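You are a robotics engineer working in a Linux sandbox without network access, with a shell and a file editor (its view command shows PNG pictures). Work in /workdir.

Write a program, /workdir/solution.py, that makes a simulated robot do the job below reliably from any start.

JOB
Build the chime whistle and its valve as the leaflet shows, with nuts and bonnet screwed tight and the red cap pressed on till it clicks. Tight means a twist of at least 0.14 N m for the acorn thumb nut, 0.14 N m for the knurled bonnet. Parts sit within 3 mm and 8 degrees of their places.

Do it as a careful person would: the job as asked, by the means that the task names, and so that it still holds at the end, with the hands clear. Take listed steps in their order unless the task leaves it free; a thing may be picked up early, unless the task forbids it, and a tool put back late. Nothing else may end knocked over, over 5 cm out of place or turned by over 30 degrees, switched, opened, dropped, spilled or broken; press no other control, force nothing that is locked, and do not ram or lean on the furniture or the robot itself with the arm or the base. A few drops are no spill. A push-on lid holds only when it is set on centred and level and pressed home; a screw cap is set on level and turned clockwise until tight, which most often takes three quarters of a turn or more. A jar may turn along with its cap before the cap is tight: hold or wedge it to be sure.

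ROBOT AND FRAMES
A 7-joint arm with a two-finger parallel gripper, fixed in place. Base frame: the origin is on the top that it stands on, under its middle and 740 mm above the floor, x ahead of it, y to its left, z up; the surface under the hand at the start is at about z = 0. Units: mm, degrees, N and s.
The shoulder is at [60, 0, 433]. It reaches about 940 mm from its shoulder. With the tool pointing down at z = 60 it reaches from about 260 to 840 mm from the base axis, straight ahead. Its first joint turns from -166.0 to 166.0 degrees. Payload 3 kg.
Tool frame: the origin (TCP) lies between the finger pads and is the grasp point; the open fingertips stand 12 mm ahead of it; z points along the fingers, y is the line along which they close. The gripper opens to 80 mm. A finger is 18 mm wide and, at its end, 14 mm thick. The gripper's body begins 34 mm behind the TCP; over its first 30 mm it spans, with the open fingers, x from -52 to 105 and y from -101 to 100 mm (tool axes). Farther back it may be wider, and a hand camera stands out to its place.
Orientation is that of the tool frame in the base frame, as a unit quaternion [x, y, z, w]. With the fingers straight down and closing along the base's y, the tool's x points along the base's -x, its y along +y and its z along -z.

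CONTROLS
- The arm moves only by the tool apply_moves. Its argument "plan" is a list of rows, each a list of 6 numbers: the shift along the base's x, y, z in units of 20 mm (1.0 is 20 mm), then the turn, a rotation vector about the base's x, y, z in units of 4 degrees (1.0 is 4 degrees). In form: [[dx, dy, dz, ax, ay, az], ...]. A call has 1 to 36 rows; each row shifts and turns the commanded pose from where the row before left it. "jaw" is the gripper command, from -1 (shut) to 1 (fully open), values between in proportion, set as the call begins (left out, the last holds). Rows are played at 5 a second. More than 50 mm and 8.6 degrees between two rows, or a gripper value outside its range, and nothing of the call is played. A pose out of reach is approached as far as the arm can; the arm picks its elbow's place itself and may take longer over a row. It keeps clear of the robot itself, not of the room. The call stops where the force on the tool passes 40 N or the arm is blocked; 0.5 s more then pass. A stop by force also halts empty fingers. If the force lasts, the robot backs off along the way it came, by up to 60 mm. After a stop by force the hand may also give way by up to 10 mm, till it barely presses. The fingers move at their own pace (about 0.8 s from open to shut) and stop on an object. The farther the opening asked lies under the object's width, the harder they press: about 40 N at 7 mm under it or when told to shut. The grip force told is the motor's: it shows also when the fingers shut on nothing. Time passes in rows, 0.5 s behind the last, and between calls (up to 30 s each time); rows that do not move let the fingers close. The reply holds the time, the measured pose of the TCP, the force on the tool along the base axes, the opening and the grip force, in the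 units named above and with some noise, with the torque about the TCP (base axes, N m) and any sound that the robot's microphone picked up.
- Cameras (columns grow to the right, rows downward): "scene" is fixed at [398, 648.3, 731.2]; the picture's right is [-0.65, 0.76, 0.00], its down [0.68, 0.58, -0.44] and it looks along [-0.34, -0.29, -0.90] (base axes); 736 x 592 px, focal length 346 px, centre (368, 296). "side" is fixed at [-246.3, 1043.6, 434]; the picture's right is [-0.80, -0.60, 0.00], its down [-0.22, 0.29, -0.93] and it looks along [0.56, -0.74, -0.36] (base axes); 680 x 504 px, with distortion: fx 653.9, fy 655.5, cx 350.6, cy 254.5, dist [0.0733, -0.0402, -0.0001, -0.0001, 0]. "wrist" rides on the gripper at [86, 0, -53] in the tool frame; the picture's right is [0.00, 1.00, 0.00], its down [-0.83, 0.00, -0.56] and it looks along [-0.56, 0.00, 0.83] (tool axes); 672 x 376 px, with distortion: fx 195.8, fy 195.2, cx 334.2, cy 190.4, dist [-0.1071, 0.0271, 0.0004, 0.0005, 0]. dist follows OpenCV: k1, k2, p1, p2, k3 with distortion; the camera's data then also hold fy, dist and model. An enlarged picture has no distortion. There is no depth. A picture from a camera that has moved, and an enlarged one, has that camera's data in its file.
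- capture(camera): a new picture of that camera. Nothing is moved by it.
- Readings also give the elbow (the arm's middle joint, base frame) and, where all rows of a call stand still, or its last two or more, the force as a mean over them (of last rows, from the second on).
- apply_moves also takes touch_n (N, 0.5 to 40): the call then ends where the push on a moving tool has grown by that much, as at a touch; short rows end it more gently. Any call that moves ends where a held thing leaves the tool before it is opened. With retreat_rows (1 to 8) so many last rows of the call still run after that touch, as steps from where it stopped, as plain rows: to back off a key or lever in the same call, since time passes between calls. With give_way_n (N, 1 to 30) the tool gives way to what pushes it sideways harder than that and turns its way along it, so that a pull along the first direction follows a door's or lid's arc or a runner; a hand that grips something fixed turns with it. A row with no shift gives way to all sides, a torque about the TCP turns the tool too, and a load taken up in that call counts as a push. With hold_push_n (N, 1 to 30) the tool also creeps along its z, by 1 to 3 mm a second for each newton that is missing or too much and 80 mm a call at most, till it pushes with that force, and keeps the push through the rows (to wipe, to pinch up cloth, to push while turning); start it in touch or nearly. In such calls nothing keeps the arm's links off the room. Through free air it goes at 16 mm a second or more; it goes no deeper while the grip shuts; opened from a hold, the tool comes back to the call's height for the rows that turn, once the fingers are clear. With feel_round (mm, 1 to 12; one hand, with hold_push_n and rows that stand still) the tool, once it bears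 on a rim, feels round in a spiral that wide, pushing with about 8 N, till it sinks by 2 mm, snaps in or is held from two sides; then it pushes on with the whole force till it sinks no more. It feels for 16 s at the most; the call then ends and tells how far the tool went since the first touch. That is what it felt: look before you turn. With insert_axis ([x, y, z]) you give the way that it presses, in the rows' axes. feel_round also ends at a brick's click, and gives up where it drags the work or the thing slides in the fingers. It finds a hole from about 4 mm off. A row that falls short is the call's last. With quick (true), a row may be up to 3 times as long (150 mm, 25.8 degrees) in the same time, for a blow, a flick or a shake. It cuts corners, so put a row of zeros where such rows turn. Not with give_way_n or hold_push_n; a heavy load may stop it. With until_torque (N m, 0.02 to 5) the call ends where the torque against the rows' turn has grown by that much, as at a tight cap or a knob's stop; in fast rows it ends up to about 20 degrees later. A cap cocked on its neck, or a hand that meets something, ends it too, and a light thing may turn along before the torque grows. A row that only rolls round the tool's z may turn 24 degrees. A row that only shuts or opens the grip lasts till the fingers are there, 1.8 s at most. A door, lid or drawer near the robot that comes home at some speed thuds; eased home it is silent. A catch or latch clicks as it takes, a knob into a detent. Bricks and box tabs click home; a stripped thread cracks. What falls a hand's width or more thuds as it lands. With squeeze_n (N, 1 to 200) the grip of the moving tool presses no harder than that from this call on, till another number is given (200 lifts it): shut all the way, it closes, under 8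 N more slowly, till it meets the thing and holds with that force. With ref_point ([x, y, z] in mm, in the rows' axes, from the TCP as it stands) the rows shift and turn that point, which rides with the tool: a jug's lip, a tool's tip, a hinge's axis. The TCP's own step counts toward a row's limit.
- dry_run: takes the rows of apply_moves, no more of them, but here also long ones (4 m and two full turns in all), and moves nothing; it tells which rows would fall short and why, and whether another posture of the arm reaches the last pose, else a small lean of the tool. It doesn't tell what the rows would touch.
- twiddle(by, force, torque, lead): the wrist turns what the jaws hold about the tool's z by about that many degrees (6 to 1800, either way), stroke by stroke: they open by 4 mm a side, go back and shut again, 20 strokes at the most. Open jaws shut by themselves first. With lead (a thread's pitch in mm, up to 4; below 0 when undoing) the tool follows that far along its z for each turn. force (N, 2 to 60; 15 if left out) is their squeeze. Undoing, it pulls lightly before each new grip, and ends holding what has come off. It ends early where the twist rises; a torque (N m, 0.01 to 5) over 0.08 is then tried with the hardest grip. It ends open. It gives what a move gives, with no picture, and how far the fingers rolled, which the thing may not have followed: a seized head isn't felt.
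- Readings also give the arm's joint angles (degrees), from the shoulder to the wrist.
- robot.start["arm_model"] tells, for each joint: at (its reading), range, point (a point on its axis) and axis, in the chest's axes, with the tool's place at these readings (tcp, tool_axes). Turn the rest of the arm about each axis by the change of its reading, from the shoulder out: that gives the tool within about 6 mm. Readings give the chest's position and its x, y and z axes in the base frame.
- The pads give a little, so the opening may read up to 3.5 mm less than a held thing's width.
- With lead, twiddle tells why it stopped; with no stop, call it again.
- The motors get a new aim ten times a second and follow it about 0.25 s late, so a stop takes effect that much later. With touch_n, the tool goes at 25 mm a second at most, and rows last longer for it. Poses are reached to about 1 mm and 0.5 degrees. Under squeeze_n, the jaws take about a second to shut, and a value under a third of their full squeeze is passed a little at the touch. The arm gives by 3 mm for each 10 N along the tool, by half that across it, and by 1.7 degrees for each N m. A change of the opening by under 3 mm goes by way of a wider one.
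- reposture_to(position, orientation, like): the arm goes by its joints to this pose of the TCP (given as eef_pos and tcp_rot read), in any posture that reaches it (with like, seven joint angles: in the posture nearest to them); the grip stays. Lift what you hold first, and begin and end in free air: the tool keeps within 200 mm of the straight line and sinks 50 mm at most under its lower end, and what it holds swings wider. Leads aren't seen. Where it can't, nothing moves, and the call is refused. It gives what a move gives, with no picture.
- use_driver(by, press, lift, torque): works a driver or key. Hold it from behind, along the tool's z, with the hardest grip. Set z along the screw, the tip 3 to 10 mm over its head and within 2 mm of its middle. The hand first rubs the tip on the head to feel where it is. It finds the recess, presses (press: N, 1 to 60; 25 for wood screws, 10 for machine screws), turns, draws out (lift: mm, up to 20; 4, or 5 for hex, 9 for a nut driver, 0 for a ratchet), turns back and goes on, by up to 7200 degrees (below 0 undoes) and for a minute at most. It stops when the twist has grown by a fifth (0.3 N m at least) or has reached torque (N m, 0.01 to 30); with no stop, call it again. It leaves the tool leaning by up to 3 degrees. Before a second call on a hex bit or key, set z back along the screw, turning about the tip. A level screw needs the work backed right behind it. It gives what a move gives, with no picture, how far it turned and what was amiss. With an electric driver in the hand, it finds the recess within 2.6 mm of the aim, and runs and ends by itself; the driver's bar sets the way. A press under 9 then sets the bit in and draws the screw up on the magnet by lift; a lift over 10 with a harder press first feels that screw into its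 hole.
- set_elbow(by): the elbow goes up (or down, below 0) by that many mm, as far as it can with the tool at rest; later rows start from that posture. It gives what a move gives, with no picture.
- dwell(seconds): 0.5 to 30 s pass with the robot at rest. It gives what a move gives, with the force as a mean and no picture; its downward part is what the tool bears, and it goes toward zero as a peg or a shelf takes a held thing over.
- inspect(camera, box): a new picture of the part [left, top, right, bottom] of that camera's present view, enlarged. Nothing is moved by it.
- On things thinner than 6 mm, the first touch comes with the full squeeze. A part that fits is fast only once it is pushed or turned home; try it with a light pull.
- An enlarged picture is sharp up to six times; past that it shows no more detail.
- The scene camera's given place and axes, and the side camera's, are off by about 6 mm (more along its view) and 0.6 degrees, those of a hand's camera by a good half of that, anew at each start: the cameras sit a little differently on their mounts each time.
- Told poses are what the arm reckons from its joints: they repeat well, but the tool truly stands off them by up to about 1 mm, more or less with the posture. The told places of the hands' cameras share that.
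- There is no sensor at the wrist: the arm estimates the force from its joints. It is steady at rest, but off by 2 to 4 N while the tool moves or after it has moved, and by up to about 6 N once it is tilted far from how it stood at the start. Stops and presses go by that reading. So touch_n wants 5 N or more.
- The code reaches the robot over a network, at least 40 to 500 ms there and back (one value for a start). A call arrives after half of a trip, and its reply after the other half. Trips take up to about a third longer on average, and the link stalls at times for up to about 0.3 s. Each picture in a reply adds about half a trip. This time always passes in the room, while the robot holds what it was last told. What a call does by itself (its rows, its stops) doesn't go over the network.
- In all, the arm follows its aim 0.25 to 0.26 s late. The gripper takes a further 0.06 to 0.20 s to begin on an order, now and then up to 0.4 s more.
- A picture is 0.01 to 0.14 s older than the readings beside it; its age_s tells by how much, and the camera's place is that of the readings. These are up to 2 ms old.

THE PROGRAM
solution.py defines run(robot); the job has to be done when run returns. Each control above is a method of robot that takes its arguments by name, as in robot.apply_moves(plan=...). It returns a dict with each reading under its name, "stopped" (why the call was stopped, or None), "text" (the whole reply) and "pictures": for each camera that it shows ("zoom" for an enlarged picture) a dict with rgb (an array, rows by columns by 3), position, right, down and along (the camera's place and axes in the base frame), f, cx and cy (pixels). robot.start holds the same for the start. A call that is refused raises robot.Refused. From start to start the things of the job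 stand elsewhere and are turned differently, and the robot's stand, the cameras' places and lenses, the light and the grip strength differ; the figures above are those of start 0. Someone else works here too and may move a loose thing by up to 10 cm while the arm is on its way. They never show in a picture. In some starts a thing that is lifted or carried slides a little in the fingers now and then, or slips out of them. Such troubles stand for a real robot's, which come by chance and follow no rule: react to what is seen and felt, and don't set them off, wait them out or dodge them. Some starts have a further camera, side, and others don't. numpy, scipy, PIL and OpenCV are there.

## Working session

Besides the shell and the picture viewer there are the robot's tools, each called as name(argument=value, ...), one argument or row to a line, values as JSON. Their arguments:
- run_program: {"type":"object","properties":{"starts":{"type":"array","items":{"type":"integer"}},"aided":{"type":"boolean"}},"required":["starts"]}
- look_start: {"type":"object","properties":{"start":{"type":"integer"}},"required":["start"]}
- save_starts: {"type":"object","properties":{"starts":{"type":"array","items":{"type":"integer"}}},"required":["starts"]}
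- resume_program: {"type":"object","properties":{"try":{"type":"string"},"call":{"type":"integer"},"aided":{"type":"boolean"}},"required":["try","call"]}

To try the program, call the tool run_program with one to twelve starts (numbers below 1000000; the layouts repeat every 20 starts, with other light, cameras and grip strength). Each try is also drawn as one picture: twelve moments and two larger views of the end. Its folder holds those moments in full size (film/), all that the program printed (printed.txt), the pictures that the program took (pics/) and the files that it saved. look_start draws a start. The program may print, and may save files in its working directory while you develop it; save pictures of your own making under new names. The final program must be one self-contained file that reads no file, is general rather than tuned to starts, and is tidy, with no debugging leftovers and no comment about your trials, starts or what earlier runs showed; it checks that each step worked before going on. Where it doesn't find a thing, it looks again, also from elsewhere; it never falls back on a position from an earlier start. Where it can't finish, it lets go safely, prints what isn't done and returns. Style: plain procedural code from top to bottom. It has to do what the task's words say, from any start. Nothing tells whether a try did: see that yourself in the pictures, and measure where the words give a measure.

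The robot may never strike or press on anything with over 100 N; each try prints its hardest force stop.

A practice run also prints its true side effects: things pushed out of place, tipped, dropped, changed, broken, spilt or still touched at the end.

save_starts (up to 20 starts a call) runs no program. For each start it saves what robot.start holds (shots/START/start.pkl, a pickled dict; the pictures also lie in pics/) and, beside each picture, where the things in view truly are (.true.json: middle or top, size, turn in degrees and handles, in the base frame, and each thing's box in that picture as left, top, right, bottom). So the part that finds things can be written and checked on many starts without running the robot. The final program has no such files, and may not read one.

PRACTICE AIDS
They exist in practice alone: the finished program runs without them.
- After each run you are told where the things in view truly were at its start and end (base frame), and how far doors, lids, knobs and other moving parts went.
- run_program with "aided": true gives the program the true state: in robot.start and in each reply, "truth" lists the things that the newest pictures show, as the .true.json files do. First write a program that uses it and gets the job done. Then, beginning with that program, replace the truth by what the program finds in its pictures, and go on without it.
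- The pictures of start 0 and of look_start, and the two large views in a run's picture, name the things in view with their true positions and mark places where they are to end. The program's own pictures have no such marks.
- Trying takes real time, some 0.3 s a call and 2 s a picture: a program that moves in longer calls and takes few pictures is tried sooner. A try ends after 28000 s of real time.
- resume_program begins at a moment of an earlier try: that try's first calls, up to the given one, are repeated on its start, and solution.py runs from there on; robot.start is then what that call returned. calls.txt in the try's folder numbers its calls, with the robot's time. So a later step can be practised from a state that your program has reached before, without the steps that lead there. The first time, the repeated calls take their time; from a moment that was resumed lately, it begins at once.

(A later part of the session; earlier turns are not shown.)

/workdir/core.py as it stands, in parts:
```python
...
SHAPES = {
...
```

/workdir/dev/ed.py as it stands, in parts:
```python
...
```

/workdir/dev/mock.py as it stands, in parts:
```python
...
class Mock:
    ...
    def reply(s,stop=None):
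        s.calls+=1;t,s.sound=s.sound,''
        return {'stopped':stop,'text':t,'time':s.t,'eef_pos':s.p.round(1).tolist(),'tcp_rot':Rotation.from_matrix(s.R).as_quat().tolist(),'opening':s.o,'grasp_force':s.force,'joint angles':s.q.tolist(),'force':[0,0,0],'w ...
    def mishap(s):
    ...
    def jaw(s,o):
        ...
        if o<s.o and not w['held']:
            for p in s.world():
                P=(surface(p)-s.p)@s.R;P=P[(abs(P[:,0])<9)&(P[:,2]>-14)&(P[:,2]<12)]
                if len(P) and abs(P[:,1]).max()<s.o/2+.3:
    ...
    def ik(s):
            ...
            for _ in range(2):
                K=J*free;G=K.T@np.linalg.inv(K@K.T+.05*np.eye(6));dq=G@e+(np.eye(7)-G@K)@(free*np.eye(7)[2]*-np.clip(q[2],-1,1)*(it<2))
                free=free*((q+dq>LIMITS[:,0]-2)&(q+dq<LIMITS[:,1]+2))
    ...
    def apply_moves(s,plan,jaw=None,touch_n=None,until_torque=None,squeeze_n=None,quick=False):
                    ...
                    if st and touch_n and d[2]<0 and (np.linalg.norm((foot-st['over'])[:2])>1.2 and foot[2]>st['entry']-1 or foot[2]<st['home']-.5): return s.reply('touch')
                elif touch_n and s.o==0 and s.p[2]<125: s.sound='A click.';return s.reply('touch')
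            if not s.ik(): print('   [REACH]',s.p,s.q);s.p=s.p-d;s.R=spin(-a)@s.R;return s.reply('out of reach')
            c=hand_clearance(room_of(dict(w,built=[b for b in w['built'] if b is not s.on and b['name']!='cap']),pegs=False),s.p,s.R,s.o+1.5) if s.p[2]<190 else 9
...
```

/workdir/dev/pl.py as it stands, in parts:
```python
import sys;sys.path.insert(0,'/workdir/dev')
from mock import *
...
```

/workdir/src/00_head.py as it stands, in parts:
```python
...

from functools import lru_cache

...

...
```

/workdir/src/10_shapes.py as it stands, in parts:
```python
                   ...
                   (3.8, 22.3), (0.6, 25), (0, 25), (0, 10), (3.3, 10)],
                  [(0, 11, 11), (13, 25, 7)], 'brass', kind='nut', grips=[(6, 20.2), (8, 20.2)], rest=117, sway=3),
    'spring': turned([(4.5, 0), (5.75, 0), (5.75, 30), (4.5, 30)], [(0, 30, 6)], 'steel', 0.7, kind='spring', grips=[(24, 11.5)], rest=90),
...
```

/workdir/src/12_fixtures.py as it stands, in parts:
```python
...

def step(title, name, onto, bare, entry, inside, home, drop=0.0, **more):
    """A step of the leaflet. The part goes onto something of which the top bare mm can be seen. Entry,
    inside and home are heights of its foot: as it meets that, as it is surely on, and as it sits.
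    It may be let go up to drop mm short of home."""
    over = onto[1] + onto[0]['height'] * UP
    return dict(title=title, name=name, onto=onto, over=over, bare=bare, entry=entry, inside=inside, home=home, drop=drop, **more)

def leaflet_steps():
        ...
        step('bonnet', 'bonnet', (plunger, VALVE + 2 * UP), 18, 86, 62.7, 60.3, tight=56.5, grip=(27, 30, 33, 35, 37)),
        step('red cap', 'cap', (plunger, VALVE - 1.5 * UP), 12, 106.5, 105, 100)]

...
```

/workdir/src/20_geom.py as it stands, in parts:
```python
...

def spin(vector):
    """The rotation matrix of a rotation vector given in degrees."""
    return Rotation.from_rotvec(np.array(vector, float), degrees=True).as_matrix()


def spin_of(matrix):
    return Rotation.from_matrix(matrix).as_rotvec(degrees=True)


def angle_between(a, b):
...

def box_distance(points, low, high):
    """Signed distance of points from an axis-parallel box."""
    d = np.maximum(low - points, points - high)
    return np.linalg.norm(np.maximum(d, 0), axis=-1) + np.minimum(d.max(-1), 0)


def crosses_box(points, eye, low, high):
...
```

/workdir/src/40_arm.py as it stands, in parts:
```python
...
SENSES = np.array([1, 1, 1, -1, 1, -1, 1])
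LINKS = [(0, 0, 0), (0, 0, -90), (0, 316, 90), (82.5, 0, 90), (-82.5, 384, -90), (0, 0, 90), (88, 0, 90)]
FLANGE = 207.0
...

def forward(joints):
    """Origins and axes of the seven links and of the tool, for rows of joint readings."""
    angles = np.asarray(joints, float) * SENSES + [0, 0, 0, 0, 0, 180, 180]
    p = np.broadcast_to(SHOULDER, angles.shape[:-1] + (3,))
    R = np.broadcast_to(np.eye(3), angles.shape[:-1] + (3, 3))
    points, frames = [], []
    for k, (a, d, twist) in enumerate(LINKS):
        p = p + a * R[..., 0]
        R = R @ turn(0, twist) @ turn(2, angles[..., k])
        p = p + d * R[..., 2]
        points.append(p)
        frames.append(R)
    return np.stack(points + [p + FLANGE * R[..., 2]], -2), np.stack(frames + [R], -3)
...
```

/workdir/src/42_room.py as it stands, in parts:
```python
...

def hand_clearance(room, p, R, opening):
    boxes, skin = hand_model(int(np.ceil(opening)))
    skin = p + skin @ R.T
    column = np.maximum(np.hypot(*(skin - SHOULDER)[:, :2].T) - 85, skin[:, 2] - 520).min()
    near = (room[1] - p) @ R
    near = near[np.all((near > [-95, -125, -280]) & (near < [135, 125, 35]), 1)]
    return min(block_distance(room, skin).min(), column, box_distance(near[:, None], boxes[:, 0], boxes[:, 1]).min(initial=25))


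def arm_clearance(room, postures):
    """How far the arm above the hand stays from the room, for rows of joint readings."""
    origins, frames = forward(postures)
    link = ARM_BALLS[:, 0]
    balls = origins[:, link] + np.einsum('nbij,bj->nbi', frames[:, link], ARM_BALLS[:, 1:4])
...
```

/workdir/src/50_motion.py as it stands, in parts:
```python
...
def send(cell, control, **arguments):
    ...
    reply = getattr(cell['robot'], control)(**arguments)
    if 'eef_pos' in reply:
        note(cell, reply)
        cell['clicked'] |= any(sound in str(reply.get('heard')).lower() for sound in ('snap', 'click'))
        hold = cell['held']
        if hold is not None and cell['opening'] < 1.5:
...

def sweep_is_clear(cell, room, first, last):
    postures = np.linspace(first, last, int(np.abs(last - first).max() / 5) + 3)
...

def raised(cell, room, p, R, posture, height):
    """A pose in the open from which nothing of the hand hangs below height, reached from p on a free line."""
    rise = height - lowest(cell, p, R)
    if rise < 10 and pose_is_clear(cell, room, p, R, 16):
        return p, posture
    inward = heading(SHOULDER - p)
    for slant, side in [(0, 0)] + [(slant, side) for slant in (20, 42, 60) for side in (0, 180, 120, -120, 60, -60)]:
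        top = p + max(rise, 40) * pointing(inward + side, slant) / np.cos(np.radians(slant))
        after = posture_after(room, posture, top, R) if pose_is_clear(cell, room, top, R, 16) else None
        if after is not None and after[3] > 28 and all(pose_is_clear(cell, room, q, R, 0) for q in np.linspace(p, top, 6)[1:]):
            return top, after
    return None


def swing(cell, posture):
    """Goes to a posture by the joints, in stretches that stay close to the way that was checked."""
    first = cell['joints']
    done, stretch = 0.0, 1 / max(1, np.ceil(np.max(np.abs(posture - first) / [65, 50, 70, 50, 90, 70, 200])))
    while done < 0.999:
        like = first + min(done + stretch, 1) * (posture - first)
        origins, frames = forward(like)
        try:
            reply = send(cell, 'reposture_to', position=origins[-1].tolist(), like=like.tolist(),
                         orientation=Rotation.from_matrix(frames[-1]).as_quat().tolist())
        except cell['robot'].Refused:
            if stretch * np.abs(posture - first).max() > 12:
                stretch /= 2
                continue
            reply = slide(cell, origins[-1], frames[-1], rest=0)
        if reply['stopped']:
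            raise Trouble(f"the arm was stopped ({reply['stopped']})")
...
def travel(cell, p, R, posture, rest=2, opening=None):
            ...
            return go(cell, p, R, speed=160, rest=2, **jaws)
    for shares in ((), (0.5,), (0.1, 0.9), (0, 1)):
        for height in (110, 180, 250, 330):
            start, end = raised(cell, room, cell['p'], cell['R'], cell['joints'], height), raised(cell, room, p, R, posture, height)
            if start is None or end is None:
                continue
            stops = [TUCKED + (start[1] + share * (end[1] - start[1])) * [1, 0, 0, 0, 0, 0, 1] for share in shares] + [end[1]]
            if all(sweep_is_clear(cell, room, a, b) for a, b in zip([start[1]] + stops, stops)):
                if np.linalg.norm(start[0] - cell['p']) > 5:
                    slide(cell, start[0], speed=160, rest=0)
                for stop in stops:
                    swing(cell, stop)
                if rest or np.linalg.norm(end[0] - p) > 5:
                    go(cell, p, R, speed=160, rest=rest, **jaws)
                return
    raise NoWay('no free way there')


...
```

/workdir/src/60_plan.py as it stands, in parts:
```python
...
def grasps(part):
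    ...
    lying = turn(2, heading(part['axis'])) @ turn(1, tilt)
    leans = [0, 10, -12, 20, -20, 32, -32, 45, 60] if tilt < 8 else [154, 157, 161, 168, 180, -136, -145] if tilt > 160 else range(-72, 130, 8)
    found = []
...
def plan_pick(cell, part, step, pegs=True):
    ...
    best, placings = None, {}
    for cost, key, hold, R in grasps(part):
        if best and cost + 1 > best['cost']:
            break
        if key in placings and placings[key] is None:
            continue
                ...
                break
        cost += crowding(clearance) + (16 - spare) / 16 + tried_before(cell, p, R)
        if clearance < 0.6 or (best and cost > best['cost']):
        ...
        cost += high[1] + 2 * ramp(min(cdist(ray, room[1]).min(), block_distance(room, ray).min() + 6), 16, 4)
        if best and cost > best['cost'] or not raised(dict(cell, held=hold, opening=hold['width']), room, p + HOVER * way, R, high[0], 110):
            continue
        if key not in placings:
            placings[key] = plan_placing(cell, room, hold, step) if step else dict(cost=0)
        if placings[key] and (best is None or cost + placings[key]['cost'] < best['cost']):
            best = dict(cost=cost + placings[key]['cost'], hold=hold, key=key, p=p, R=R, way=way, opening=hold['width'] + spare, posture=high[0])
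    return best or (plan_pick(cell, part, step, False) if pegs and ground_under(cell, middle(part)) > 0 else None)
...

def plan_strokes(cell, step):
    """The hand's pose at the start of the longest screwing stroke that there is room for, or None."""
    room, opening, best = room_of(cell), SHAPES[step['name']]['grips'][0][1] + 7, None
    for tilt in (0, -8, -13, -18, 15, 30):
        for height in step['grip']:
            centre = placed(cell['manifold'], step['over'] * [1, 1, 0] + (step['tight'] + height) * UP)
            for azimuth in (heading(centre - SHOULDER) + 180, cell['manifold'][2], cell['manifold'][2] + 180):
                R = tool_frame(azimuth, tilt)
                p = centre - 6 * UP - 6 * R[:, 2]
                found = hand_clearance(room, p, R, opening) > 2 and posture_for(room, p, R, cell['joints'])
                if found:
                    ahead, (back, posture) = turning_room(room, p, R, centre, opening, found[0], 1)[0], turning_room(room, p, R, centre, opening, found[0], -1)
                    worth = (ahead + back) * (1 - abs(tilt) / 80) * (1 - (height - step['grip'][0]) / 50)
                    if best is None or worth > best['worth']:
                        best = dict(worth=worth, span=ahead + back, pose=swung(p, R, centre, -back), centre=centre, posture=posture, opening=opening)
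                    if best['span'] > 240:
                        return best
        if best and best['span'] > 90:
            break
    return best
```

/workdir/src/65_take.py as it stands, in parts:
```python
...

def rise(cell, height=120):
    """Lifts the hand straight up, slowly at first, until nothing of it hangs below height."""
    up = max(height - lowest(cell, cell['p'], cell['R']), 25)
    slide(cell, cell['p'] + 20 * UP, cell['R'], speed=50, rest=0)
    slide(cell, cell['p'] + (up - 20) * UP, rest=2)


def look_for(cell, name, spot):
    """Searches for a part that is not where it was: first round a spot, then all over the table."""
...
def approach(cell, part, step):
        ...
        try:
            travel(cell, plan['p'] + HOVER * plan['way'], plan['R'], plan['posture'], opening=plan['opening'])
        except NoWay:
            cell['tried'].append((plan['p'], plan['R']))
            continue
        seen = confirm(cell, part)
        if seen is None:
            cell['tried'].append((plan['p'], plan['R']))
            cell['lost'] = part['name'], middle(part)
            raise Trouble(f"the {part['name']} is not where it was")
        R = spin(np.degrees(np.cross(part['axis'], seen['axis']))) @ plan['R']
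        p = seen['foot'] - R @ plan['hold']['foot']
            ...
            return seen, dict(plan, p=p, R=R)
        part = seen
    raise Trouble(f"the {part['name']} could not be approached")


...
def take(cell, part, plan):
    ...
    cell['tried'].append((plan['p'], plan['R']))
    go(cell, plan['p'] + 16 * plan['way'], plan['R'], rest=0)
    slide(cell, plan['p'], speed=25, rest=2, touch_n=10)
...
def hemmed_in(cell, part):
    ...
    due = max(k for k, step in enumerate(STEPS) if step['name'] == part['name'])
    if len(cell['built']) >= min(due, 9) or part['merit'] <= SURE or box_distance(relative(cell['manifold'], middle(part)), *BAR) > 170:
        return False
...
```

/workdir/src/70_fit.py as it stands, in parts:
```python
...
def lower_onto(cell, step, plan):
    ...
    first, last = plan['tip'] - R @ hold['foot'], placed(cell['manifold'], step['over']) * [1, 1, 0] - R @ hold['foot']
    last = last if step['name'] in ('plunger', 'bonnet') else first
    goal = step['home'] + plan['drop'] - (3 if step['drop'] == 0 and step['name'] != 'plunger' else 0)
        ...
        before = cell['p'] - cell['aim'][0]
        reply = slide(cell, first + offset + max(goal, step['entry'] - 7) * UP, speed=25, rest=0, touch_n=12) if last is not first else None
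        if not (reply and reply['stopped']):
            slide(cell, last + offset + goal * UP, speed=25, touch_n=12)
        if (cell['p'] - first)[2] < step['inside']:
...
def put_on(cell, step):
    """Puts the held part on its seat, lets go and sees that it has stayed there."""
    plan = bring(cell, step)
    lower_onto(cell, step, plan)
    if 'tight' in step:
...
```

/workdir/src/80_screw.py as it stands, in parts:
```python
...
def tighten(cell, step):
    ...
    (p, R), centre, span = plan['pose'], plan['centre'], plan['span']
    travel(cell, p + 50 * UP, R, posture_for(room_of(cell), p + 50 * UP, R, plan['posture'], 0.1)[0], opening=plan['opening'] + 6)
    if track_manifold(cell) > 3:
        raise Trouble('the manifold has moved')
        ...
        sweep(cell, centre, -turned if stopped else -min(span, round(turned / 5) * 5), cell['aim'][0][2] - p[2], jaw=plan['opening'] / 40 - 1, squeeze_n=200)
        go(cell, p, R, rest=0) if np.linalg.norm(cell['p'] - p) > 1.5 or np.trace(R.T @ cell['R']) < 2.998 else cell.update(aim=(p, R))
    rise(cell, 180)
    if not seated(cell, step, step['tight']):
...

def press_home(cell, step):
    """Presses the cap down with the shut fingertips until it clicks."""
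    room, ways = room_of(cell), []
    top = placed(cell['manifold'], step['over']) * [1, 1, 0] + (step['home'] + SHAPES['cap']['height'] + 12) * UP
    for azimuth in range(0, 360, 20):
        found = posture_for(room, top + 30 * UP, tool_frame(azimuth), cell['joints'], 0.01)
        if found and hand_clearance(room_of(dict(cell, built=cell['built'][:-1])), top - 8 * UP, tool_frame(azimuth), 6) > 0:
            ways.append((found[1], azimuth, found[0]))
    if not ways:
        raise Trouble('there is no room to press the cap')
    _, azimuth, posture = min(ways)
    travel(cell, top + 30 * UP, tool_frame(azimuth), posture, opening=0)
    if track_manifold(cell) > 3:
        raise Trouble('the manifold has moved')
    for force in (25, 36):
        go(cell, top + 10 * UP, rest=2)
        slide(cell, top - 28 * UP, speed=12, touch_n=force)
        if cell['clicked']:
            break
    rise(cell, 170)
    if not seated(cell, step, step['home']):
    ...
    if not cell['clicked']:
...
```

```bash
cd /workdir; cat > /tmp/e2.py <<'E'
import sys;sys.path.insert(0,'/workdir/dev')
from ed import *
sub('12_fixtures.py',"step('red cap', 'cap', (plunger, VALVE - 1.5 * UP), 12, 106.5, 105, 100)]","step('red cap', 'cap', (plunger, VALVE + 2 * UP), 14, 110, 105, 101.5, push=18)]")
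sub('12_fixtures.py',"def step(title, name, onto, bare, entry, inside, home, drop=0.0, **more):","def step(title, name, onto, bare, entry, inside, home, drop=0.0, push=12, **more):")
sub('12_fixtures.py',"It may be let go up to drop mm short of home.","It is pushed on with up to push N and may be let go up to drop mm short of home.")
sub('12_fixtures.py',"home=home, drop=drop, **more)","home=home, drop=drop, push=push, **more)")
sub('70_fit.py',"('plunger', 'bonnet') else first","('plunger', 'bonnet', 'cap') else first")
sub('70_fit.py',"speed=25, rest=0, touch_n=12)","speed=25, rest=0, touch_n=step['push'])")
sub('70_fit.py',"speed=25, touch_n=12)","speed=25, touch_n=step['push'])")
sub('70_fit.py',"    plan = bring(cell, step)\n","    plan, cell['clicked'] = bring(cell, step), False\n")
sub('50_motion.py',"""    if 'eef_pos' in reply:
        note(cell, reply)
        cell['clicked'] |= any(sound in str(reply.get('heard')).lower() for sound in ('snap', 'click'))
""","""    cell['clicked'] |= any(sound in str(reply.get('heard')) for sound in ('snap', 'click'))
    if 'eef_pos' in reply:
        note(cell, reply)
""")
func('65_take.py','rise','''
def rise(cell, height=120):
    """Lifts the hand straight up, slowly at first, until nothing of it hangs below height or the arm gets cramped."""
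    p, R = cell['aim']
    slide(cell, p + 20 * UP, R, speed=50, rest=0)
    ups = np.arange(max(height - lowest(cell, p, R), 25), 24, -15)
    slide(cell, p + next((up for up in ups if track(cell['joints'], p + up * UP, R) is not None), 25) * UP, rest=2)
''')
func('80_screw.py','press_home','''
def press_home(cell, step):
    """Presses the cap down with the shut fingertips until it clicks."""
    room, ways = room_of(cell), []
    top = placed(cell['manifold'], step['over']) * [1, 1, 0] + (step['home'] + SHAPES['cap']['height'] + 12) * UP
    for R in tool_frame(np.arange(0, 360, 20)):
        found = posture_for(room, top, R, cell['joints'], 0.01, [top + 30 * UP])
        if found and hand_clearance(room_of(dict(cell, built=cell['built'][:-1])), top - 8 * UP, R, 6) > 0:
            ways.append((found[1] + tried_before(cell, top, R), R, found[0]))
    if not ways:
        raise Trouble('there is no room to press the cap')
    _, R, posture = min(ways, key=lambda way: way[0])
    cell['tried'].append((top, R))
    travel(cell, top + 30 * UP, R, posture, opening=0)
    if track_manifold(cell) > 2:
        raise Trouble('the manifold has moved')
    for force in (25, 31):
        if not cell['clicked']:
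            go(cell, top + 10 * UP, rest=2)
            slide(cell, top - 16 * UP, speed=10, touch_n=force)
    rise(cell, 170)
    if not seated(cell, step, step['home']):
        cell['lost'] = cell['built'].pop()['name'], top
        raise Trouble('the cap is not on its stem')
    if not cell['clicked']:
        raise Trouble('the cap has not clicked')
''')
sub('90_run.py',"if step['name'] == 'cap':","if step['name'] == 'cap' and not cell['clicked']:")
sub('80_screw.py',"""    travel(cell, p + 50 * UP, R, posture_for(room_of(cell), p + 50 * UP, R, plan['posture'], 0.1)[0], opening=plan['opening'] + 6)
""","""    cell['tried'].append((p, R))
    travel(cell, p + 50 * UP, R, plan['posture'], opening=plan['opening'] + 6)
""")
sub('80_screw.py',"""        go(cell, p, R, rest=0) if np.linalg.norm(cell['p'] - p) > 1.5 or np.trace(R.T @ cell['R']) < 2.998 else cell.update(aim=(p, R))
""","""        if np.linalg.norm(cell['p'] - p) > 1.5 or np.trace(R.T @ cell['R']) < 2.998:
            go(cell, p, R, rest=0)
        cell['aim'] = p, R
""")
func('60_plan.py','plan_strokes','''
def plan_strokes(cell, step):
    """The hand's pose at the start of the longest screwing stroke that there is room for, or None."""
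    room, opening, best = room_of(cell), SHAPES[step['name']]['grips'][0][1] + 7, None
    for tilt in (0, -8, -13, -18, 15, 30):
        for height in step['grip']:
            centre = placed(cell['manifold'], step['over'] * [1, 1, 0] + (step['tight'] + height) * UP)
            for azimuth in (heading(centre - SHOULDER) + 180, cell['manifold'][2], cell['manifold'][2] + 180):
                R = tool_frame(azimuth, tilt)
                p = centre - 6 * UP - 6 * R[:, 2]
                high = hand_clearance(room, p, R, opening) > 2 and posture_for(room, p, R, cell['joints'], onward=[p + 50 * UP])
                low = posture_after(room, high[0], p, R) if high else None
                if low is None:
                    continue
                (ahead, _), (back, posture) = (turning_room(room, p, R, centre, opening, low, way) for way in (1, -1))
                p, R = swung(p, R, centre, -back)
                worth = (ahead + back) * (1 - abs(tilt) / 80) * (1 - (height - step['grip'][0]) / 50) / (1 + tried_before(cell, p, R) / 10)
                posture = posture_after(room, posture, p + 50 * UP, R)
                if posture is not None and (best is None or worth > best['worth']):
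                    best = dict(worth=worth, span=ahead + back, pose=(p, R), centre=centre, posture=posture, opening=opening)
                if best and best['worth'] > 240:
                    return best
        if best and best['span'] > 90:
            break
    return best
''')
sub('65_take.py',"""        try:
            travel(cell, plan['p'] + HOVER * plan['way'], plan['R'], plan['posture'], opening=plan['opening'])
        except NoWay:
            cell['tried'].append((plan['p'], plan['R']))
            continue
        seen = confirm(cell, part)
        if seen is None:
            cell['tried'].append((plan['p'], plan['R']))
""","""        cell['tried'].append((plan['p'], plan['R']))
        try:
            travel(cell, plan['p'] + HOVER * plan['way'], plan['R'], plan['posture'], opening=plan['opening'])
        except NoWay:
            continue
        seen = confirm(cell, part)
        if seen is None:
""")
sub('65_take.py',"""        part = seen
    raise""","""        part = seen
        cell['tried'].pop()
    raise""")
sub('65_take.py',"""    cell['tried'].append((plan['p'], plan['R']))
    go(cell, plan['p'] + 16""","""    go(cell, plan['p'] + 16""")
M='/workdir/dev/mock.py'
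sub(M,"'text':t,","'text':'','heard':t or None,")
sub(M,"s.sound='A click.'","s.sound='snap'")
sub(M,"s.o==0 and s.p[2]<125","s.o==0 and s.p[2]<128.5")
sub(M,"(np.eye(7)-G@K)@(free*np.eye(7)[2]*-np.clip(q[2],-1,1)*(it<2))","0")
sub(M,"            for p in s.world():\n                P=","            for p in s.world()[::-1]:\n                P=")
sub(M,"if not s.ik(): print","t0=track(s.q,s.p,s.R)\n            if t0 is not None: s.q=t0[-1]\n            else: print('   [LIMIT]',s.p,s.q.round())\n            if not s.ik(): print")
E
python3 /tmp/e2.py; sh build.sh; export OMP_NUM_THREADS=1; (timeout 550 python3 dev/pl.py "range(0,10)" "range(16)" > /tmp/p1.txt 2>&1 &  timeout 550 python3 dev/pl.py "[10,11,13,16,18]" "range(16)" > /tmp/p2.txt 2>&1; wait); cat /tmp/p1.txt /tmp/p2.txt
```

```text
0 0:0/2(7s) 1:0/3(8s) 2:0/3(11s) 3:L88/9(7s) 4:0/1 5:0/1 6:-12/4(4s) 7:0/1 8:0/1 9:0/5(7s)[300 0s] 10:10/7(4s)[300 0s] 11:-12/8(7s)[300 0s] 12:20/4(14s) 13:LNONE(3s) 14:0/3(21s)[100 0s] 15:NONE(27s)
1 0:0/2(3s) 1:0/3(9s) 2:0/3(15s) 3:0/1 4:0/1 5:0/1 6:0/1 7:0/1 8:20/2(6s) 9:0/5(4s)[300 0s] 10:NONE(16s)[300 0s] 11:0/4(3s)[300 0s] 12:NONE 13:20/3(8s) 14:20/3(19s)[100 0s] 15:0/4(7s)
2 0:0/3(22s) 1:0/3(8s) 2:0/3(8s) 3:10/2(6s) 4:0/1 5:0/1 6:LNONE(4s) 7:LNONE(11s) 8:0/1 9:0/8(6s)[310 1s] 10:0/3(5s)[300 0s] 11:10/5(13s)[300 0s] 12:0/1(3s) 13:0/1 14:20/2(9s)[100 1s] 15:0/2(2s)
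3 0:L64/9(4s) 1:0/3(9s) 2:0/3(16s) 3:0/1 4:0/1 5:0/1 6:0/1 7:0/2 8:20/3(5s) 9:0/5(6s)[300 0s] 10:0/3(2s)[300 0s] 11:0/3(3s)[300 0s] 12:10/2(9s) 13:0/1 14:20/5(18s)[20 0s] 15:0/2(6s)
10 0:-12/5(8s) 1:10/5(16s) 2:10/3(15s) 3:0/1 4:0/1 5:0/1(2s) 6:0/1 7:0/1 8:0/1 9:0/7(6s)[300 0s] 10:0/5(5s)[300 0s] 11:0/5(4s)[300 0s] 12:10/4(24s) 13:20/3(11s) 14:20/5(42s)[115 1s] 15:10/4(10s)
11 0:0/2(4s) 1:0/3(10s) 2:L40/6(7s) 3:0/1 4:0/1 5:L-72/13(12s) 6:L72/6(7s) 7:10/2(6s) 8:L64/7(17s) 9:10/9(13s)[300 0s] 10:0/4(4s)[300 0s] 11:NONE(8s)[330 1s] 12:10/4(24s) 13:0/2(10s) 14:20/4(21s)[100 1s] 15:LNONE(4s)
13 0:32/6(11s) 1:0/3(11s) 2:-12/8(11s) 3:0/1 4:20/2(7s) 5:0/1 6:20/2(5s) 7:0/1 8:32/3(5s) 9:NONE(10s)[300 0s] 10:0/3(3s)[300 0s] 11:LNONE[300 0s] 12:0/2(5s) 13:0/1 14:LNONE(2s)[140 3s] 15:0/3(7s)
16 0:10/4(15s) 1:LNONE(4s) 2:0/3(9s) 3:0/1 4:0/1 5:L-72/12(7s) 6:0/1 7:0/1 8:0/1 9:LNONE(3s)[300 0s] 10:0/6(5s)[300 0s] 11:0/3(2s)[300 0s] 12:0/2(5s) 13:0/1 14:32/3(9s)[100 0s] 15:0/2(2s)
18 0:20/6(13s) 1:0/3(9s) 2:L48/7(17s) 3:10/2 4:L-72/14(8s) 5:0/1 6:20/3(4s) 7:0/1 8:0/1 9:0/3(4s)[300 0s] 10:0/3(3s)[300 0s] 11:LNONE[300 0s] 12:NONE(9s) 13:10/2(6s) 14:0/3(20s)[105 1s] 15:0/2(2s)
```

```bash
cd /workdir; export OMP_NUM_THREADS=1; cat > /tmp/prof.py <<'E'
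import sys;sys.path.insert(0,'/workdir/dev')
from pl import *
import cProfile,pstats
pr=cProfile.Profile()
for lay,k in ((0,2),(10,14),(10,12),(1,10)):
    m,cell=world(lay,k);st=STEPS[k];p=[q for q in cell['loose'] if q['name']==st['name']][0]
    pr.enable();plan_pick(cell,p,st);pr.disable()
pstats.Stats(pr).sort_stats('cumtime').print_stats(22)
E
python3 /tmp/prof.py | cut -c1-150 | tail -30
```

```text
         19550770 function calls (19539921 primitive calls) in 105.039 seconds

   Ordered by: cumulative time
   List reduced from 206 to 22 due to restriction <22>

   ncalls  tottime  percall  cumtime  percall filename:lineno(function)
        4    0.289    0.072  105.038   26.260 /workdir/core.py:1443(plan_pick)
    35392    7.073    0.000   60.620    0.002 /workdir/core.py:664(hand_clearance)
    93592   14.739    0.000   48.262    0.001 /workdir/core.py:206(box_distance)
      105    0.167    0.002   35.968    0.343 /workdir/core.py:1381(plan_placing)
   741684   35.504    0.000   35.504    0.000 {method 'reduce' of 'numpy.ufunc' objects}
     6534    0.052    0.000   25.988    0.004 /workdir/core.py:693(posture_after)
     1689    0.095    0.000   25.971    0.015 /workdir/core.py:1080(raised)
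     3492    0.170    0.000   25.060    0.007 /workdir/core.py:699(posture_for)
     6534    2.268    0.000   23.774    0.004 /workdir/core.py:569(track)
   131547    0.153    0.000   22.712    0.000 {method 'max' of 'numpy.ndarray' objects}
    57771    3.366    0.000   21.414    0.000 /workdir/core.py:649(block_distance)
    11677    0.130    0.000   14.831    0.001 /workdir/core.py:1066(pose_is_clear)
53506/42665    0.077    0.000   13.055    0.000 {built-in method builtins.min}
    46305    4.082    0.000   12.083    0.000 /workdir/core.py:554(forward)
     3832    0.012    0.000   10.501    0.003 {built-in method builtins.all}
     9888    0.031    0.000   10.489    0.001 /workdir/core.py:1089(<genexpr>)
     5275    0.037    0.000    7.161    0.001 /workdir/core.py:1396(<genexpr>)
     5925    3.886    0.001    6.690    0.001 /workdir/core.py:589(inverse)
    40358    1.837    0.000    6.112    0.000 /workdir/core.py:166(spin_of)
   744304    5.289    0.000    5.954    0.000 /workdir/core.py:149(turn)
```

```bash
cd /workdir; cat > /tmp/e3.py <<'E'
import sys;sys.path.insert(0,'/workdir/dev')
from ed import *
sub('00_head.py',"from functools import lru_cache","from functools import lru_cache, reduce")
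func('20_geom.py','box_distance','''
def box_distance(points, low, high):
    """Signed distance of points from an axis-parallel box."""
    beyond = [np.abs(points[..., k] - (low[..., k] + high[..., k]) / 2) - (high[..., k] - low[..., k]) / 2 for k in range(points.shape[-1])]
    return np.sqrt(sum(np.maximum(d, 0) ** 2 for d in beyond)) + np.minimum(reduce(np.maximum, beyond), 0)
''')
func('20_geom.py','spin','''
def spin(vector):
    """The rotation matrix of a rotation vector given in degrees."""
    return cv2.Rodrigues(np.radians(np.array(vector, float)))[0]
''')
func('20_geom.py','spin_of','''
def spin_of(matrix):
    return np.degrees(cv2.Rodrigues(matrix)[0].ravel())
''')
func('42_room.py','hand_clearance','''
def hand_clearance(room, p, R, opening):
    """How far the hand stays from the room and from the robot's own column, up to 25 mm."""
    boxes, skin = hand_model(int(np.ceil(opening)))
    skin = p + skin @ R.T
    origins, frames, blocks = room[0]
    close = box_distance(((p - 120 * R[:, 2] - origins)[:, None] @ frames)[:, 0], blocks[:, 0], blocks[:, 1]) < 185
    gaps = [block_distance([(origins[close], frames[close], blocks[close])], skin).min()] if close.any() else []
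    gaps.append(np.maximum(np.hypot(skin[:, 0] - SHOULDER[0], skin[:, 1]) - 85, skin[:, 2] - 520).min())
    near = room[1] @ R - p @ R
    near = near[(near[:, 2] < 35) & (near[:, 0] > -80) & (near[:, 0] < 135) & (np.abs(near[:, 1]) < 125)]
    return min(*gaps, box_distance(near, boxes[:, :1], boxes[:, 1:]).min(initial=25))
''')
func('40_arm.py','forward','''
def forward(joints):
    """Origins and axes of the seven links and of the tool, for rows of joint readings."""
    turns = turn(0, LINKS[:, 2]) @ turn(2, np.asarray(joints, float) * SENSES + [0, 0, 0, 0, 0, 180, 180])
    p, R, points, frames = SHOULDER, np.eye(3), [], []
    for k, (a, d, _) in enumerate(LINKS):
        p, R = p + a * R[..., 0], R @ turns[..., k, :, :]
        p = p + d * R[..., 2]
        points.append(p)
        frames.append(R)
    return np.stack(points + [p + FLANGE * R[..., 2]], -2), np.stack(frames + [R], -3)
''')
sub('40_arm.py',"LINKS = [(0, 0, 0), (0, 0, -90), (0, 316, 90), (82.5, 0, 90), (-82.5, 384, -90), (0, 0, 90), (88, 0, 90)]","LINKS = np.array([(0, 0, 0), (0, 0, -90), (0, 316, 90), (82.5, 0, 90), (-82.5, 384, -90), (0, 0, 90), (88, 0, 90)])")
sub('60_plan.py',"        if best and cost + 1 > best['cost']:\n            break\n","        if best and cost > 0.4 * best['cost'] + 0.6 * best['base'] - 0.2:\n            break\n")
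sub('60_plan.py',"    for cost, key, hold, R in grasps(part):\n        if best and cost >","    for base, key, hold, R in grasps(part):\n        if best and base >")
sub('60_plan.py',"        cost += crowding(clearance) + (16 - spare)","        cost = base + crowding(clearance) + (16 - spare)")
sub('60_plan.py',"hold=hold, key=key, p=p,","base=base, hold=hold, key=key, p=p,")
E
python3 /tmp/e3.py; sh build.sh; export OMP_NUM_THREADS=1; python3 /tmp/prof.py | cut -c1-150 | tail -28 | head -16; python3 dev/why.py "[(1,10),(1,12),(0,13),(0,15),(13,9),(18,12),(11,11)]"
```

```text
   Ordered by: cumulative time
   List reduced from 192 to 22 due to restriction <22>

   ncalls  tottime  percall  cumtime  percall filename:lineno(function)
        4    0.140    0.035   31.371    7.843 /workdir/core.py:1444(plan_pick)
     2114    0.095    0.000   11.020    0.005 /workdir/core.py:700(posture_for)
     1224    0.063    0.000   10.515    0.009 /workdir/core.py:1081(raised)
     4654    0.026    0.000   10.481    0.002 /workdir/core.py:694(posture_after)
    23674    3.629    0.000   10.173    0.000 /workdir/core.py:661(hand_clearance)
     4654    1.450    0.000    9.446    0.002 /workdir/core.py:566(track)
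       66    0.072    0.001    8.292    0.126 /workdir/core.py:1382(plan_placing)
    76614    4.438    0.000    6.498    0.000 /workdir/core.py:206(box_distance)
     8576    0.084    0.000    5.472    0.001 /workdir/core.py:1067(pose_is_clear)
    31573    2.357    0.000    4.148    0.000 /workdir/core.py:554(forward)
     3384    0.007    0.000    3.848    0.001 {built-in method builtins.all}
     7200    0.023    0.000    3.841    0.001 /workdir/core.py:1090(<genexpr>)
1 nut on the middle bell [ 451. -134.    0.] [0. 0. 1.] man [ 384.  -93. -134.] [-17.05  76.68   0.  ] leaf [-43.79  35.58   0.  ]
{'all': 1728} []
1 spring [182. -13.   0.] [0. 0. 1.] man [ 384.  -93. -134.] [  82.77 -200.88    0.  ] leaf [-320.02  -67.83    0.  ]Traceback (most recent call last):
  File "/workdir/dev/why.py", line 11, in <module>
    n['clear']+=1;low=posture_for(room,q,R)
                      ~~~~~~~~~~~^^^^^^^^^^
TypeError: posture_for() missing 1 required positional argument: 'near'
```

```bash
cd /workdir; export OMP_NUM_THREADS=1; cat > dev/why.py <<'E'
import sys;sys.path.insert(0,'/workdir/dev')
from pl import *
import collections
def why(cell,p,st):
    print(st['title'],p['foot'],p['axis'],'man',cell['manifold'],relative(cell['manifold'],p['foot']),'leaf',relative(cell['leaflet'],p['foot']))
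    room=room_of(cell,p,False);n=collections.defaultdict(list);keys={}
    for cost,key,hold,R in grasps(p):
        q=p['foot']-R@hold['foot'];n['all'].append(key[0]);way = unit(UP - R[:, 2]) if R[2, 2] > -0.9 else UP
        if hand_clearance(room,q,R,hold['width']+8)<.6: continue
        n['clear'].append(key[0])
        if min(hand_clearance(room, q + d * way, R, hold['width'] + 8) for d in (12, 30, HOVER)) < 0.6: continue
        n['clearup'].append(key[0])
        if not posture_for(room,q,R,cell['joints']): continue
        n['reach'].append(key[0]);high=posture_for(room,q,R,cell['joints'],onward=[q+HOVER*way])
        if not high: continue
        n['hover'].append(key[0])
        if not raised(dict(cell, held=hold, opening=hold['width']), room, q + HOVER * way, R, high[0], 110): continue
        n['raised'].append(key[0]);keys[key]=hold
    print('  ',{k:(len(v),sorted(set(v)) if k!='all' else '') for k,v in n.items()})
    vp=core.viewpoint
    for key in list(keys)[::max(1,len(keys)//5)]:
        c=[0]
        def v(*a): c[0]+=1;return vp(*a)
        core.viewpoint=v;r=plan_placing(cell,room,keys[key],st);core.viewpoint=vp;print('  ',key,'ways',c[0],r and round(r['cost'],1))
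if __name__=='__main__':
  for lay,k in eval(sys.argv[1]):
    m,cell=world(lay,k,0,float(sys.argv[2]) if len(sys.argv)>2 else 0);st=STEPS[k];p=[q for q in cell['loose'] if q['name']==st['name']][0]
    print(lay,end=' ');why(cell,p,st)
E
python3 dev/why.py "[(1,12),(0,13),(0,15),(13,9),(18,12),(11,11)]" | cut -c1-330
```

```text
1 spring [182. -13.   0.] [0. 0. 1.] man [ 384.  -93. -134.] [  82.77 -200.88    0.  ] leaf [-320.02  -67.83    0.  ]
   {'all': (864, ''), 'clear': (6, [-32]), 'clearup': (6, [-32]), 'reach': (6, [-32]), 'hover': (1, [-32])}
0 plunger [295.22 171.99   8.45] [ 0.4  -0.91 -0.12] man [354. 301. -83.] [120.88 -74.06   8.45] leaf [-156.88 -135.24    8.45]
   {'all': (696, '')}
0 red cap [428.18 359.15   0.  ] [0. 0. 1.] man [354. 301. -83.] [-48.68  80.72   0.  ] leaf [-26.84  53.97   0.  ]
   {'all': (2592, '')}
13 nut on the small bell [ 450. -755.   10.] [0. 0. 1.] man [ 263. -400.  -19.] [ 292.39 -274.78   10.  ] leaf [  -2.4  -361.91   10.  ]
   {'all': (1728, ''), 'clear': (120, [-20, -12, 0, 10, 20]), 'clearup': (120, [-20, -12, 0, 10, 20])}
18 spring [616.  29.   0.] [0. 0. 1.] man [ 516.   49. -135.] [-56.57  84.85   0.  ] leaf [-39.92  65.85   0.  ]
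   {'all': (864, '')}
11 nut on the large bell [ 380. -221.    0.] [0. 0. 1.] man [ 358.  -75. -134.] [ 89.74 117.25   0.  ] leaf [-33.52 -85.01   0.  ]
   {'all': (1728, '')}
```

```bash
cd /workdir; cat > /tmp/e4.py <<'E'
import sys;sys.path.insert(0,'/workdir/dev')
from ed import *
sub('10_shapes.py',"grips=[(6, 20.2), (8, 20.2)]","grips=[(6, 20.2), (8, 20.2), (9.5, 20.2)]")
sub('60_plan.py',"[0, 10, -12, 20, -20, 32, -32, 45, 60]","[0, 10, -12, 20, -20, 27, -27, 34, -33, 45, 60]")
func('50_motion.py','sweep_is_clear','''
def sweep_is_clear(cell, room, first, last, floor=100, margin=14):
    """Whether the hand stays above a floor, and all stays clear, as the joints go from one posture to another."""
    postures = np.linspace(first, last, int(np.abs(last - first).max() / min(5, margin / 2)) + 3)
    origins, frames = forward(postures)
    return arm_clearance(room, postures).min() > 0 and all(
        lowest(cell, p, R) > floor and pose_is_clear(cell, room, p, R, margin) for p, R in zip(origins[1:, -1], frames[1:, -1]))
''')
func('50_motion.py','raised','''
def raised(cell, room, p, R, posture, height):
    """A place in the open from which nothing of the hand hangs below height, reached from p on a free line,
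    and the posture there; or None."""
    rise = height - lowest(cell, p, R)
    if rise < 10 and pose_is_clear(cell, room, p, R, 16):
        return p, posture
    inward = heading(SHOULDER - p)
    for slant, side in [(0, 0)] + [(slant, side) for slant in (22, 48) for side in (180, 0, 120, -120, 60, -60)]:
        top = p + max(rise, 40) * pointing(inward + side, slant) / np.cos(np.radians(slant))
        after = posture_after(room, posture, top, R) if pose_is_clear(cell, room, top, R, 16) else None
        if after is not None and after[3] > 28 and all(pose_is_clear(cell, room, q, R, 0) for q in np.linspace(p, top, 6)[1:]):
            return top, after
    return None


def freed(cell, room, p, R, posture, height):
    """As raised, but where no straight line will do, gives no place and a posture to go to by the joints."""
    found = raised(cell, room, p, R, posture, height)
    if found is None and pose_is_clear(cell, room, p, R, 6):
        others = posture + np.random.default_rng(0).normal(size=(2000, 7)) * [22, 14, 22, 12, 25, 18, 25]
        others = others[np.all((others > LIMITS[:, 0]) & (others < LIMITS[:, 1]), 1)]
        places, frames = (column[:, -1] for column in forward(others))
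        up = places[:, 2] + (hand_model(80)[1] @ frames[:, 2].T).min(0) > height + 15
        for k in np.flatnonzero(up)[np.argsort(np.linalg.norm(others[up] - posture, axis=1))[:30]]:
            if (lowest(cell, places[k], frames[k]) > height and pose_is_clear(cell, room, places[k], frames[k], 16)
                    and sweep_is_clear(cell, room, posture, others[k], lowest(cell, p, R) - 3, 6)):
                return None, others[k]
    return found
''')
sub('50_motion.py','''    for shares in ((), (0.5,), (0.1, 0.9), (0, 1)):
        for height in (110, 180, 250, 330):
            start, end = raised(cell, room, cell['p'], cell['R'], cell['joints'], height), raised(cell, room, p, R, posture, height)
            if start is None or end is None:
                continue
            stops = [TUCKED + (start[1] + share * (end[1] - start[1])) * [1, 0, 0, 0, 0, 0, 1] for share in shares] + [end[1]]
            if all(sweep_is_clear(cell, room, a, b) for a, b in zip([start[1]] + stops, stops)):
                if np.linalg.norm(start[0] - cell['p']) > 5:
                    slide(cell, start[0], speed=160, rest=0)
                for stop in stops:
                    swing(cell, stop)
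                if rest or np.linalg.norm(end[0] - p) > 5:
                    go(cell, p, R, speed=160, rest=rest, **jaws)
                return
    raise NoWay('no free way there')
''','''    starts, ends = ([raised(cell, room, *pose, height) for height in (110, 180, 250, 330)]
                    for pose in ((cell['p'], cell['R'], cell['joints']), (p, R, posture)))
    pairs = list(zip(starts, ends))
    starts = [found for found in starts if found] + [freed(cell, room, cell['p'], cell['R'], cell['joints'], 200), freed(cell, room, cell['p'], cell['R'], cell['joints'], 110)]
    ends = [found for found in ends if found] + [freed(cell, room, p, R, posture, 200), freed(cell, room, p, R, posture, 110)]
    raise NoWay('no free way there')
''')
func('50_motion.py','travel','''
def route(cell, room, p, R, posture):
    """A way by the joints from a place above the hand to one above a pose: both places and the postures on it."""
    for lifted in (raised, freed):
        starts, ends = ([found for height in (110, 180, 250, 330) if (found := lifted(cell, room, *pose, height))]
                        for pose in ((cell['p'], cell['R'], cell['joints']), (p, R, posture)))
        for shares in ((), (0.5,), (0.1, 0.9), (0, 1)):
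            for k in range(max(len(starts), len(ends)) if starts and ends else 0):
                (start, first), (end, last) = starts[min(k, len(starts) - 1)], ends[min(k, len(ends) - 1)]
                stops = [first] + [TUCKED + (first + share * (last - first)) * [1, 0, 0, 0, 0, 0, 1] for share in shares] + [last]
                if all(sweep_is_clear(cell, room, a, b) for a, b in zip(stops, stops[1:])):
                    return start, end, stops[start is not None:] + [posture] * (end is None)
    raise NoWay('no free way there')


def travel(cell, p, R, posture, rest=2, opening=None):
    """Goes up, across above everything, and down to a pose in free air, setting the fingers at the last."""
    room = room_of(cell)
    jaws = {} if opening is None else dict(jaw=opening / 40 - 1)
    if np.trace(R.T @ cell['R']) > 2.9 and np.linalg.norm(p - cell['p']) < 120:
        after = posture_after(room, cell['joints'], p, R)
        if after is not None and np.abs(posture - after).max() < 12 and all(
                pose_is_clear(cell, room, q, R, 8) for q in np.linspace(cell['p'], p, 6)[1:]):
            return go(cell, p, R, speed=160, rest=2, **jaws)
    start, end, stops = route(cell, room, p, R, posture)
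    if start is not None and np.linalg.norm(start - cell['p']) > 5:
        slide(cell, start, speed=160, rest=0)
    for stop in stops:
        swing(cell, stop)
    if rest or end is not None and np.linalg.norm(end - p) > 5:
        go(cell, p, R, speed=160, rest=rest, **jaws)
''')
sub('60_plan.py',"""        if best and cost > best['cost'] or not raised(dict(cell, held=hold, opening=hold['width']), room, p + HOVER * way, R, high[0], 110):
            continue
""","""        way_out = not (best and cost > best['cost']) and freed(dict(cell, held=hold, opening=hold['width']), room, p + HOVER * way, R, high[0], 110)
        if not way_out:
            continue
        cost += 2 * (way_out[0] is None)
""")
sub('65_take.py',"*BAR) > 170:","*BAR) > 220:")
E
python3 /tmp/e4.py; sh build.sh; export OMP_NUM_THREADS=1; sed -i 's/if not raised(dict/if not freed(dict/' dev/why.py; python3 dev/why.py "[(1,12),(13,9)]" | cut -c1-330; cat dev/furn.py | head -20; python3 - <<'E'
import pickle,glob
F=pickle.load(open('/workdir/dev/furn.pkl','rb'));c=pickle.load(open(glob.glob('/workdir/runs/020_start12/state_1_*')[0],'rb'));print(F[0].keys())
F[12]={k:c[k] for k in F[0]};pickle.dump(F,open('/workdir/dev/furn.pkl','wb'))
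E
```

```text
1 spring [182. -13.   0.] [0. 0. 1.] man [ 384.  -93. -134.] [  82.77 -200.88    0.  ] leaf [-320.02  -67.83    0.  ]
   {'all': (1056, ''), 'clear': (7, [-33]), 'clearup': (7, [-33]), 'reach': (7, [-33]), 'hover': (2, [-33]), 'raised': (2, [-33])}
   (-33, (24, 11.5), 6) ways 1 1.8
   (-33, (24, 11.5), 8) ways 1 1.7
13 nut on the small bell [ 450. -755.   10.] [0. 0. 1.] man [ 263. -400.  -19.] [ 292.39 -274.78   10.  ] leaf [  -2.4  -361.91   10.  ]
   {'all': (3168, ''), 'clear': (335, [-33, -27, -20, -12, 0, 10, 20, 27, 34]), 'clearup': (328, [-33, -27, -20, -12, 0, 10, 20, 27, 34])}
from dv import *
out={}
for s in range(20):
    try:
        if s<12: d=pickle.load(open(f'/workdir/runs/018_start{s}/look.pkl','rb'))
        else: d=pickle.load(open(f'/workdir/runs/019_start{s}/all.pkl','rb'))
    except Exception as e: continue
    V=(d['views'] if isinstance(d,dict) else d[1] if isinstance(d,tuple) else d)[:3]
    m=[t for t in truth(s) if t['name']=='manifold'][0];cell=dict(manifold=np.array([*m['centre'][:2],m['yaw']],float),green=table_colour(V))
    find_furniture(cell,V);out[s]={k:cell[k] for k in('wall','leaflet','boards')};print(s,out[s]["leaflet"],relative(out[s]["leaflet"],out[s]["wall"]*[1,1,0])[0].round(),relative(cell['leaflet'],m['centre']),m['yaw']-cell['leaflet'][2],[relative(cell['leaflet'],b*[1,1,0])[:2] for b in cell['boards']])
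pickle.dump(out,open('/workdir/dev/furn.pkl','wb'))
dict_keys(['wall', 'leaflet', 'boards'])
```

```bash
cd /workdir; cat > /tmp/a.py <<'E'
import sys;sys.path.insert(0,'/workdir/dev')
from dv import *
for s in range(20):
    st=shot(s);am=st['arm_model'];P,F=forward(st['joint angles'])
    T=truth(s);far=sorted([(round(np.linalg.norm(t['centre']+[0,0,0]-[60,0,433])),round(np.linalg.norm(t['centre'][:2]-[60,0])),t['name'],t['centre'].tolist()) for t in T])[-2:]
    print(s,st['chest position'],(P[-1]-st['eef_pos']).round(1),far)
print(shot(13)['arm_model'])
E
python3 /tmp/a.py | cut -c1-900
```

```text
0 [-0.1, -0.2, 433.1] [0.4 0.2 0.4] [(842, 735, 'small bell', [529.0, 566.0, 23.0]), (868, 771, 'middle spindle', [269.0, 742.0, 35.0])]
1 [-0.1, 0.1, 433.1] [-0.5  0.3 -0.5] [(764, 645, 'small bell', [665.0, 223.0, 23.0]), (776, 651, 'middle chamber', [648.0, 280.0, 11.0])]
2 [0.1, -0.1, 433.0] [ 0.6 -0.2  0.6] [(855, 757, 'middle spindle', [766.0, 273.0, 35.0]), (913, 811, 'middle bell', [863.0, 116.0, 15.0])]
3 [-0.0, 0.1, 433.0] [0.2 0.1 0.1] [(871, 771, 'small spindle', [306.0, 731.0, 29.0]), (925, 835, 'large bell', [500.0, 710.0, 36.0])]
4 [-0.0, -0.1, 433.0] [ 0.1 -0.  -0.2] [(869, 770, 'small spindle', [757.0, 327.0, 29.0]), (901, 799, 'middle bell', [823.0, 237.0, 16.0])]
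5 [-0.1, 0.1, 432.8] [0.2 0.2 0.3] [(907, 803, 'large chamber', [842.0, -183.0, 11.0]), (926, 831, 'small bell', [852.0, -250.0, 23.0])]
6 [0.0, -0.2, 432.9] [ 0.6 -0.1  0.5] [(782, 663, 'large bell', [517.0, 481.0, 19.0]), (810, 710, 'large spindle', [318.0, 661.0, 42.0])]
7 [0.1, 0.0, 432.9] [-0.2  0.  -0.3] [(859, 748, 'large spindle', [600.0, -518.0, 12.0]), (907, 815, 'middle spindle', [696.0, -510.0, 35.0])]
8 [-0.0, 0.1, 432.9] [0.4 0.2 0.7] [(893, 787, 'large chamber', [500.0, 652.0, 11.0]), (935, 854, 'large spindle', [420.0, 774.0, 52.0])]
9 [0.1, 0.1, 433.0] [0.1 0.5 0.2] [(834, 733, 'middle spindle', [692.0, 372.0, 35.0]), (862, 750, 'small spindle', [734.0, 330.0, 9.0])]
10 [0.1, 0.2, 433.2] [-0.   0.1 -0.2] [(832, 727, 'middle bell', [697.0, 351.0, 29.0]), (844, 750, 'middle spindle', [798.0, 132.0, 45.0])]
11 [-0.0, 0.0, 433.1] [-0.1 -0.2 -0. ] [(787, 678, 'middle spindle', [716.0, 173.0, 35.0]), (804, 685, 'small bell', [745.0, 9.0, 13.0])]
12 [0.1, -0.1, 433.0] [-0.1 -0.3  0.2] [(872, 763, 'small chamber', [779.0, 256.0, 11.0]), (904, 800, 'large chamber', [846.0, 147.0, 11.0])]
13 [-0.0, 0.2, 432.9] [-0.3  0.3 -0.6] [(938, 839, 'bonnet', [483.0, -724.0, 13.0]), (944, 850, 'nut', [450.0, -755.0, 23.0])]
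14 [0.0, -0.1, 433.0] [-0.4  0.5 -0.6] [(895, 789, 'middle chamber', [345.0, 736.0, 11.0]), (919, 822, 'small bell', [473.0, 711.0, 23.0])]
15 [0.1, 0.2, 433.0] [ 0.   0.  -0.1] [(817, 722, 'large spindle', [754.0, 200.0, 52.0]), (880, 781, 'middle bell', [794.0, 268.0, 29.0])]
16 [0.0, 0.1, 433.2] [0.3 0.3 0.5] [(815, 713, 'small spindle', [716.0, 279.0, 39.0]), (896, 791, 'small chamber', [840.0, 131.0, 11.0])]
17 [0.0, -0.2, 433.0] [ 0.1  0.1 -0.1] [(887, 794, 'middle bell', [398.0, 719.0, 39.0]), (908, 816, 'middle spindle', [493.0, 692.0, 35.0])]
18 [-0.1, 0.1, 432.9] [ 0.4 -0.4  0.8] [(912, 813, 'small chamber', [848.0, 202.0, 21.0]), (914, 817, 'small bell', [861.0, 162.0, 23.0])]
19 [-0.0, 0.2, 433.0] [-0.1  0.3  0.3] [(921, 828, 'middle bell', [314.0, 788.0, 29.0]), (924, 837, 'large spindle', [214.0, 823.0, 42.0])]
{'at': [-44.87, -10.84, 0.15, 156.85, 0.08, 33.99, -44.72], 'range': [[-164.0, 164.0], [-99.0, 99.0], [-164.0, 164.0], [6.0, 174.0], [-164.0, 164.0], [-33.0, 179.0], [-209.0, 119.0]], 'point': [[60.0, 0.0, 0.0], [60.0, 0.0, 0.0], [17.9, 41.9, 310.4], [75.5, -15.1, 325.9], [276.5, -214.4, 53.6], [276.5, -214.4, 53.6], [339.0, -276.3, -53.4]], 'axis': [[0.0, 0.0, 1.0], [0.7055, 0.7087, 0.0], [-0.1332, 0.1327, 0.9822], [0.7037, 0.7105, -0.0005], [0.3969, -0.3937, -0.8292], [0.7045, 0.7097, 0.0003], [0.0001, 0.0003, -1.0]], 'slides': [False, False, False, False, False, False, False], 'tcp': [339.0, -276.3, -153.4], 'tool_axes': [[-1.0, 0.0013, -0.0001], [0.0013, 1.0, 0.0003], [0.0001, 0.0003, -1.0]]}
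```

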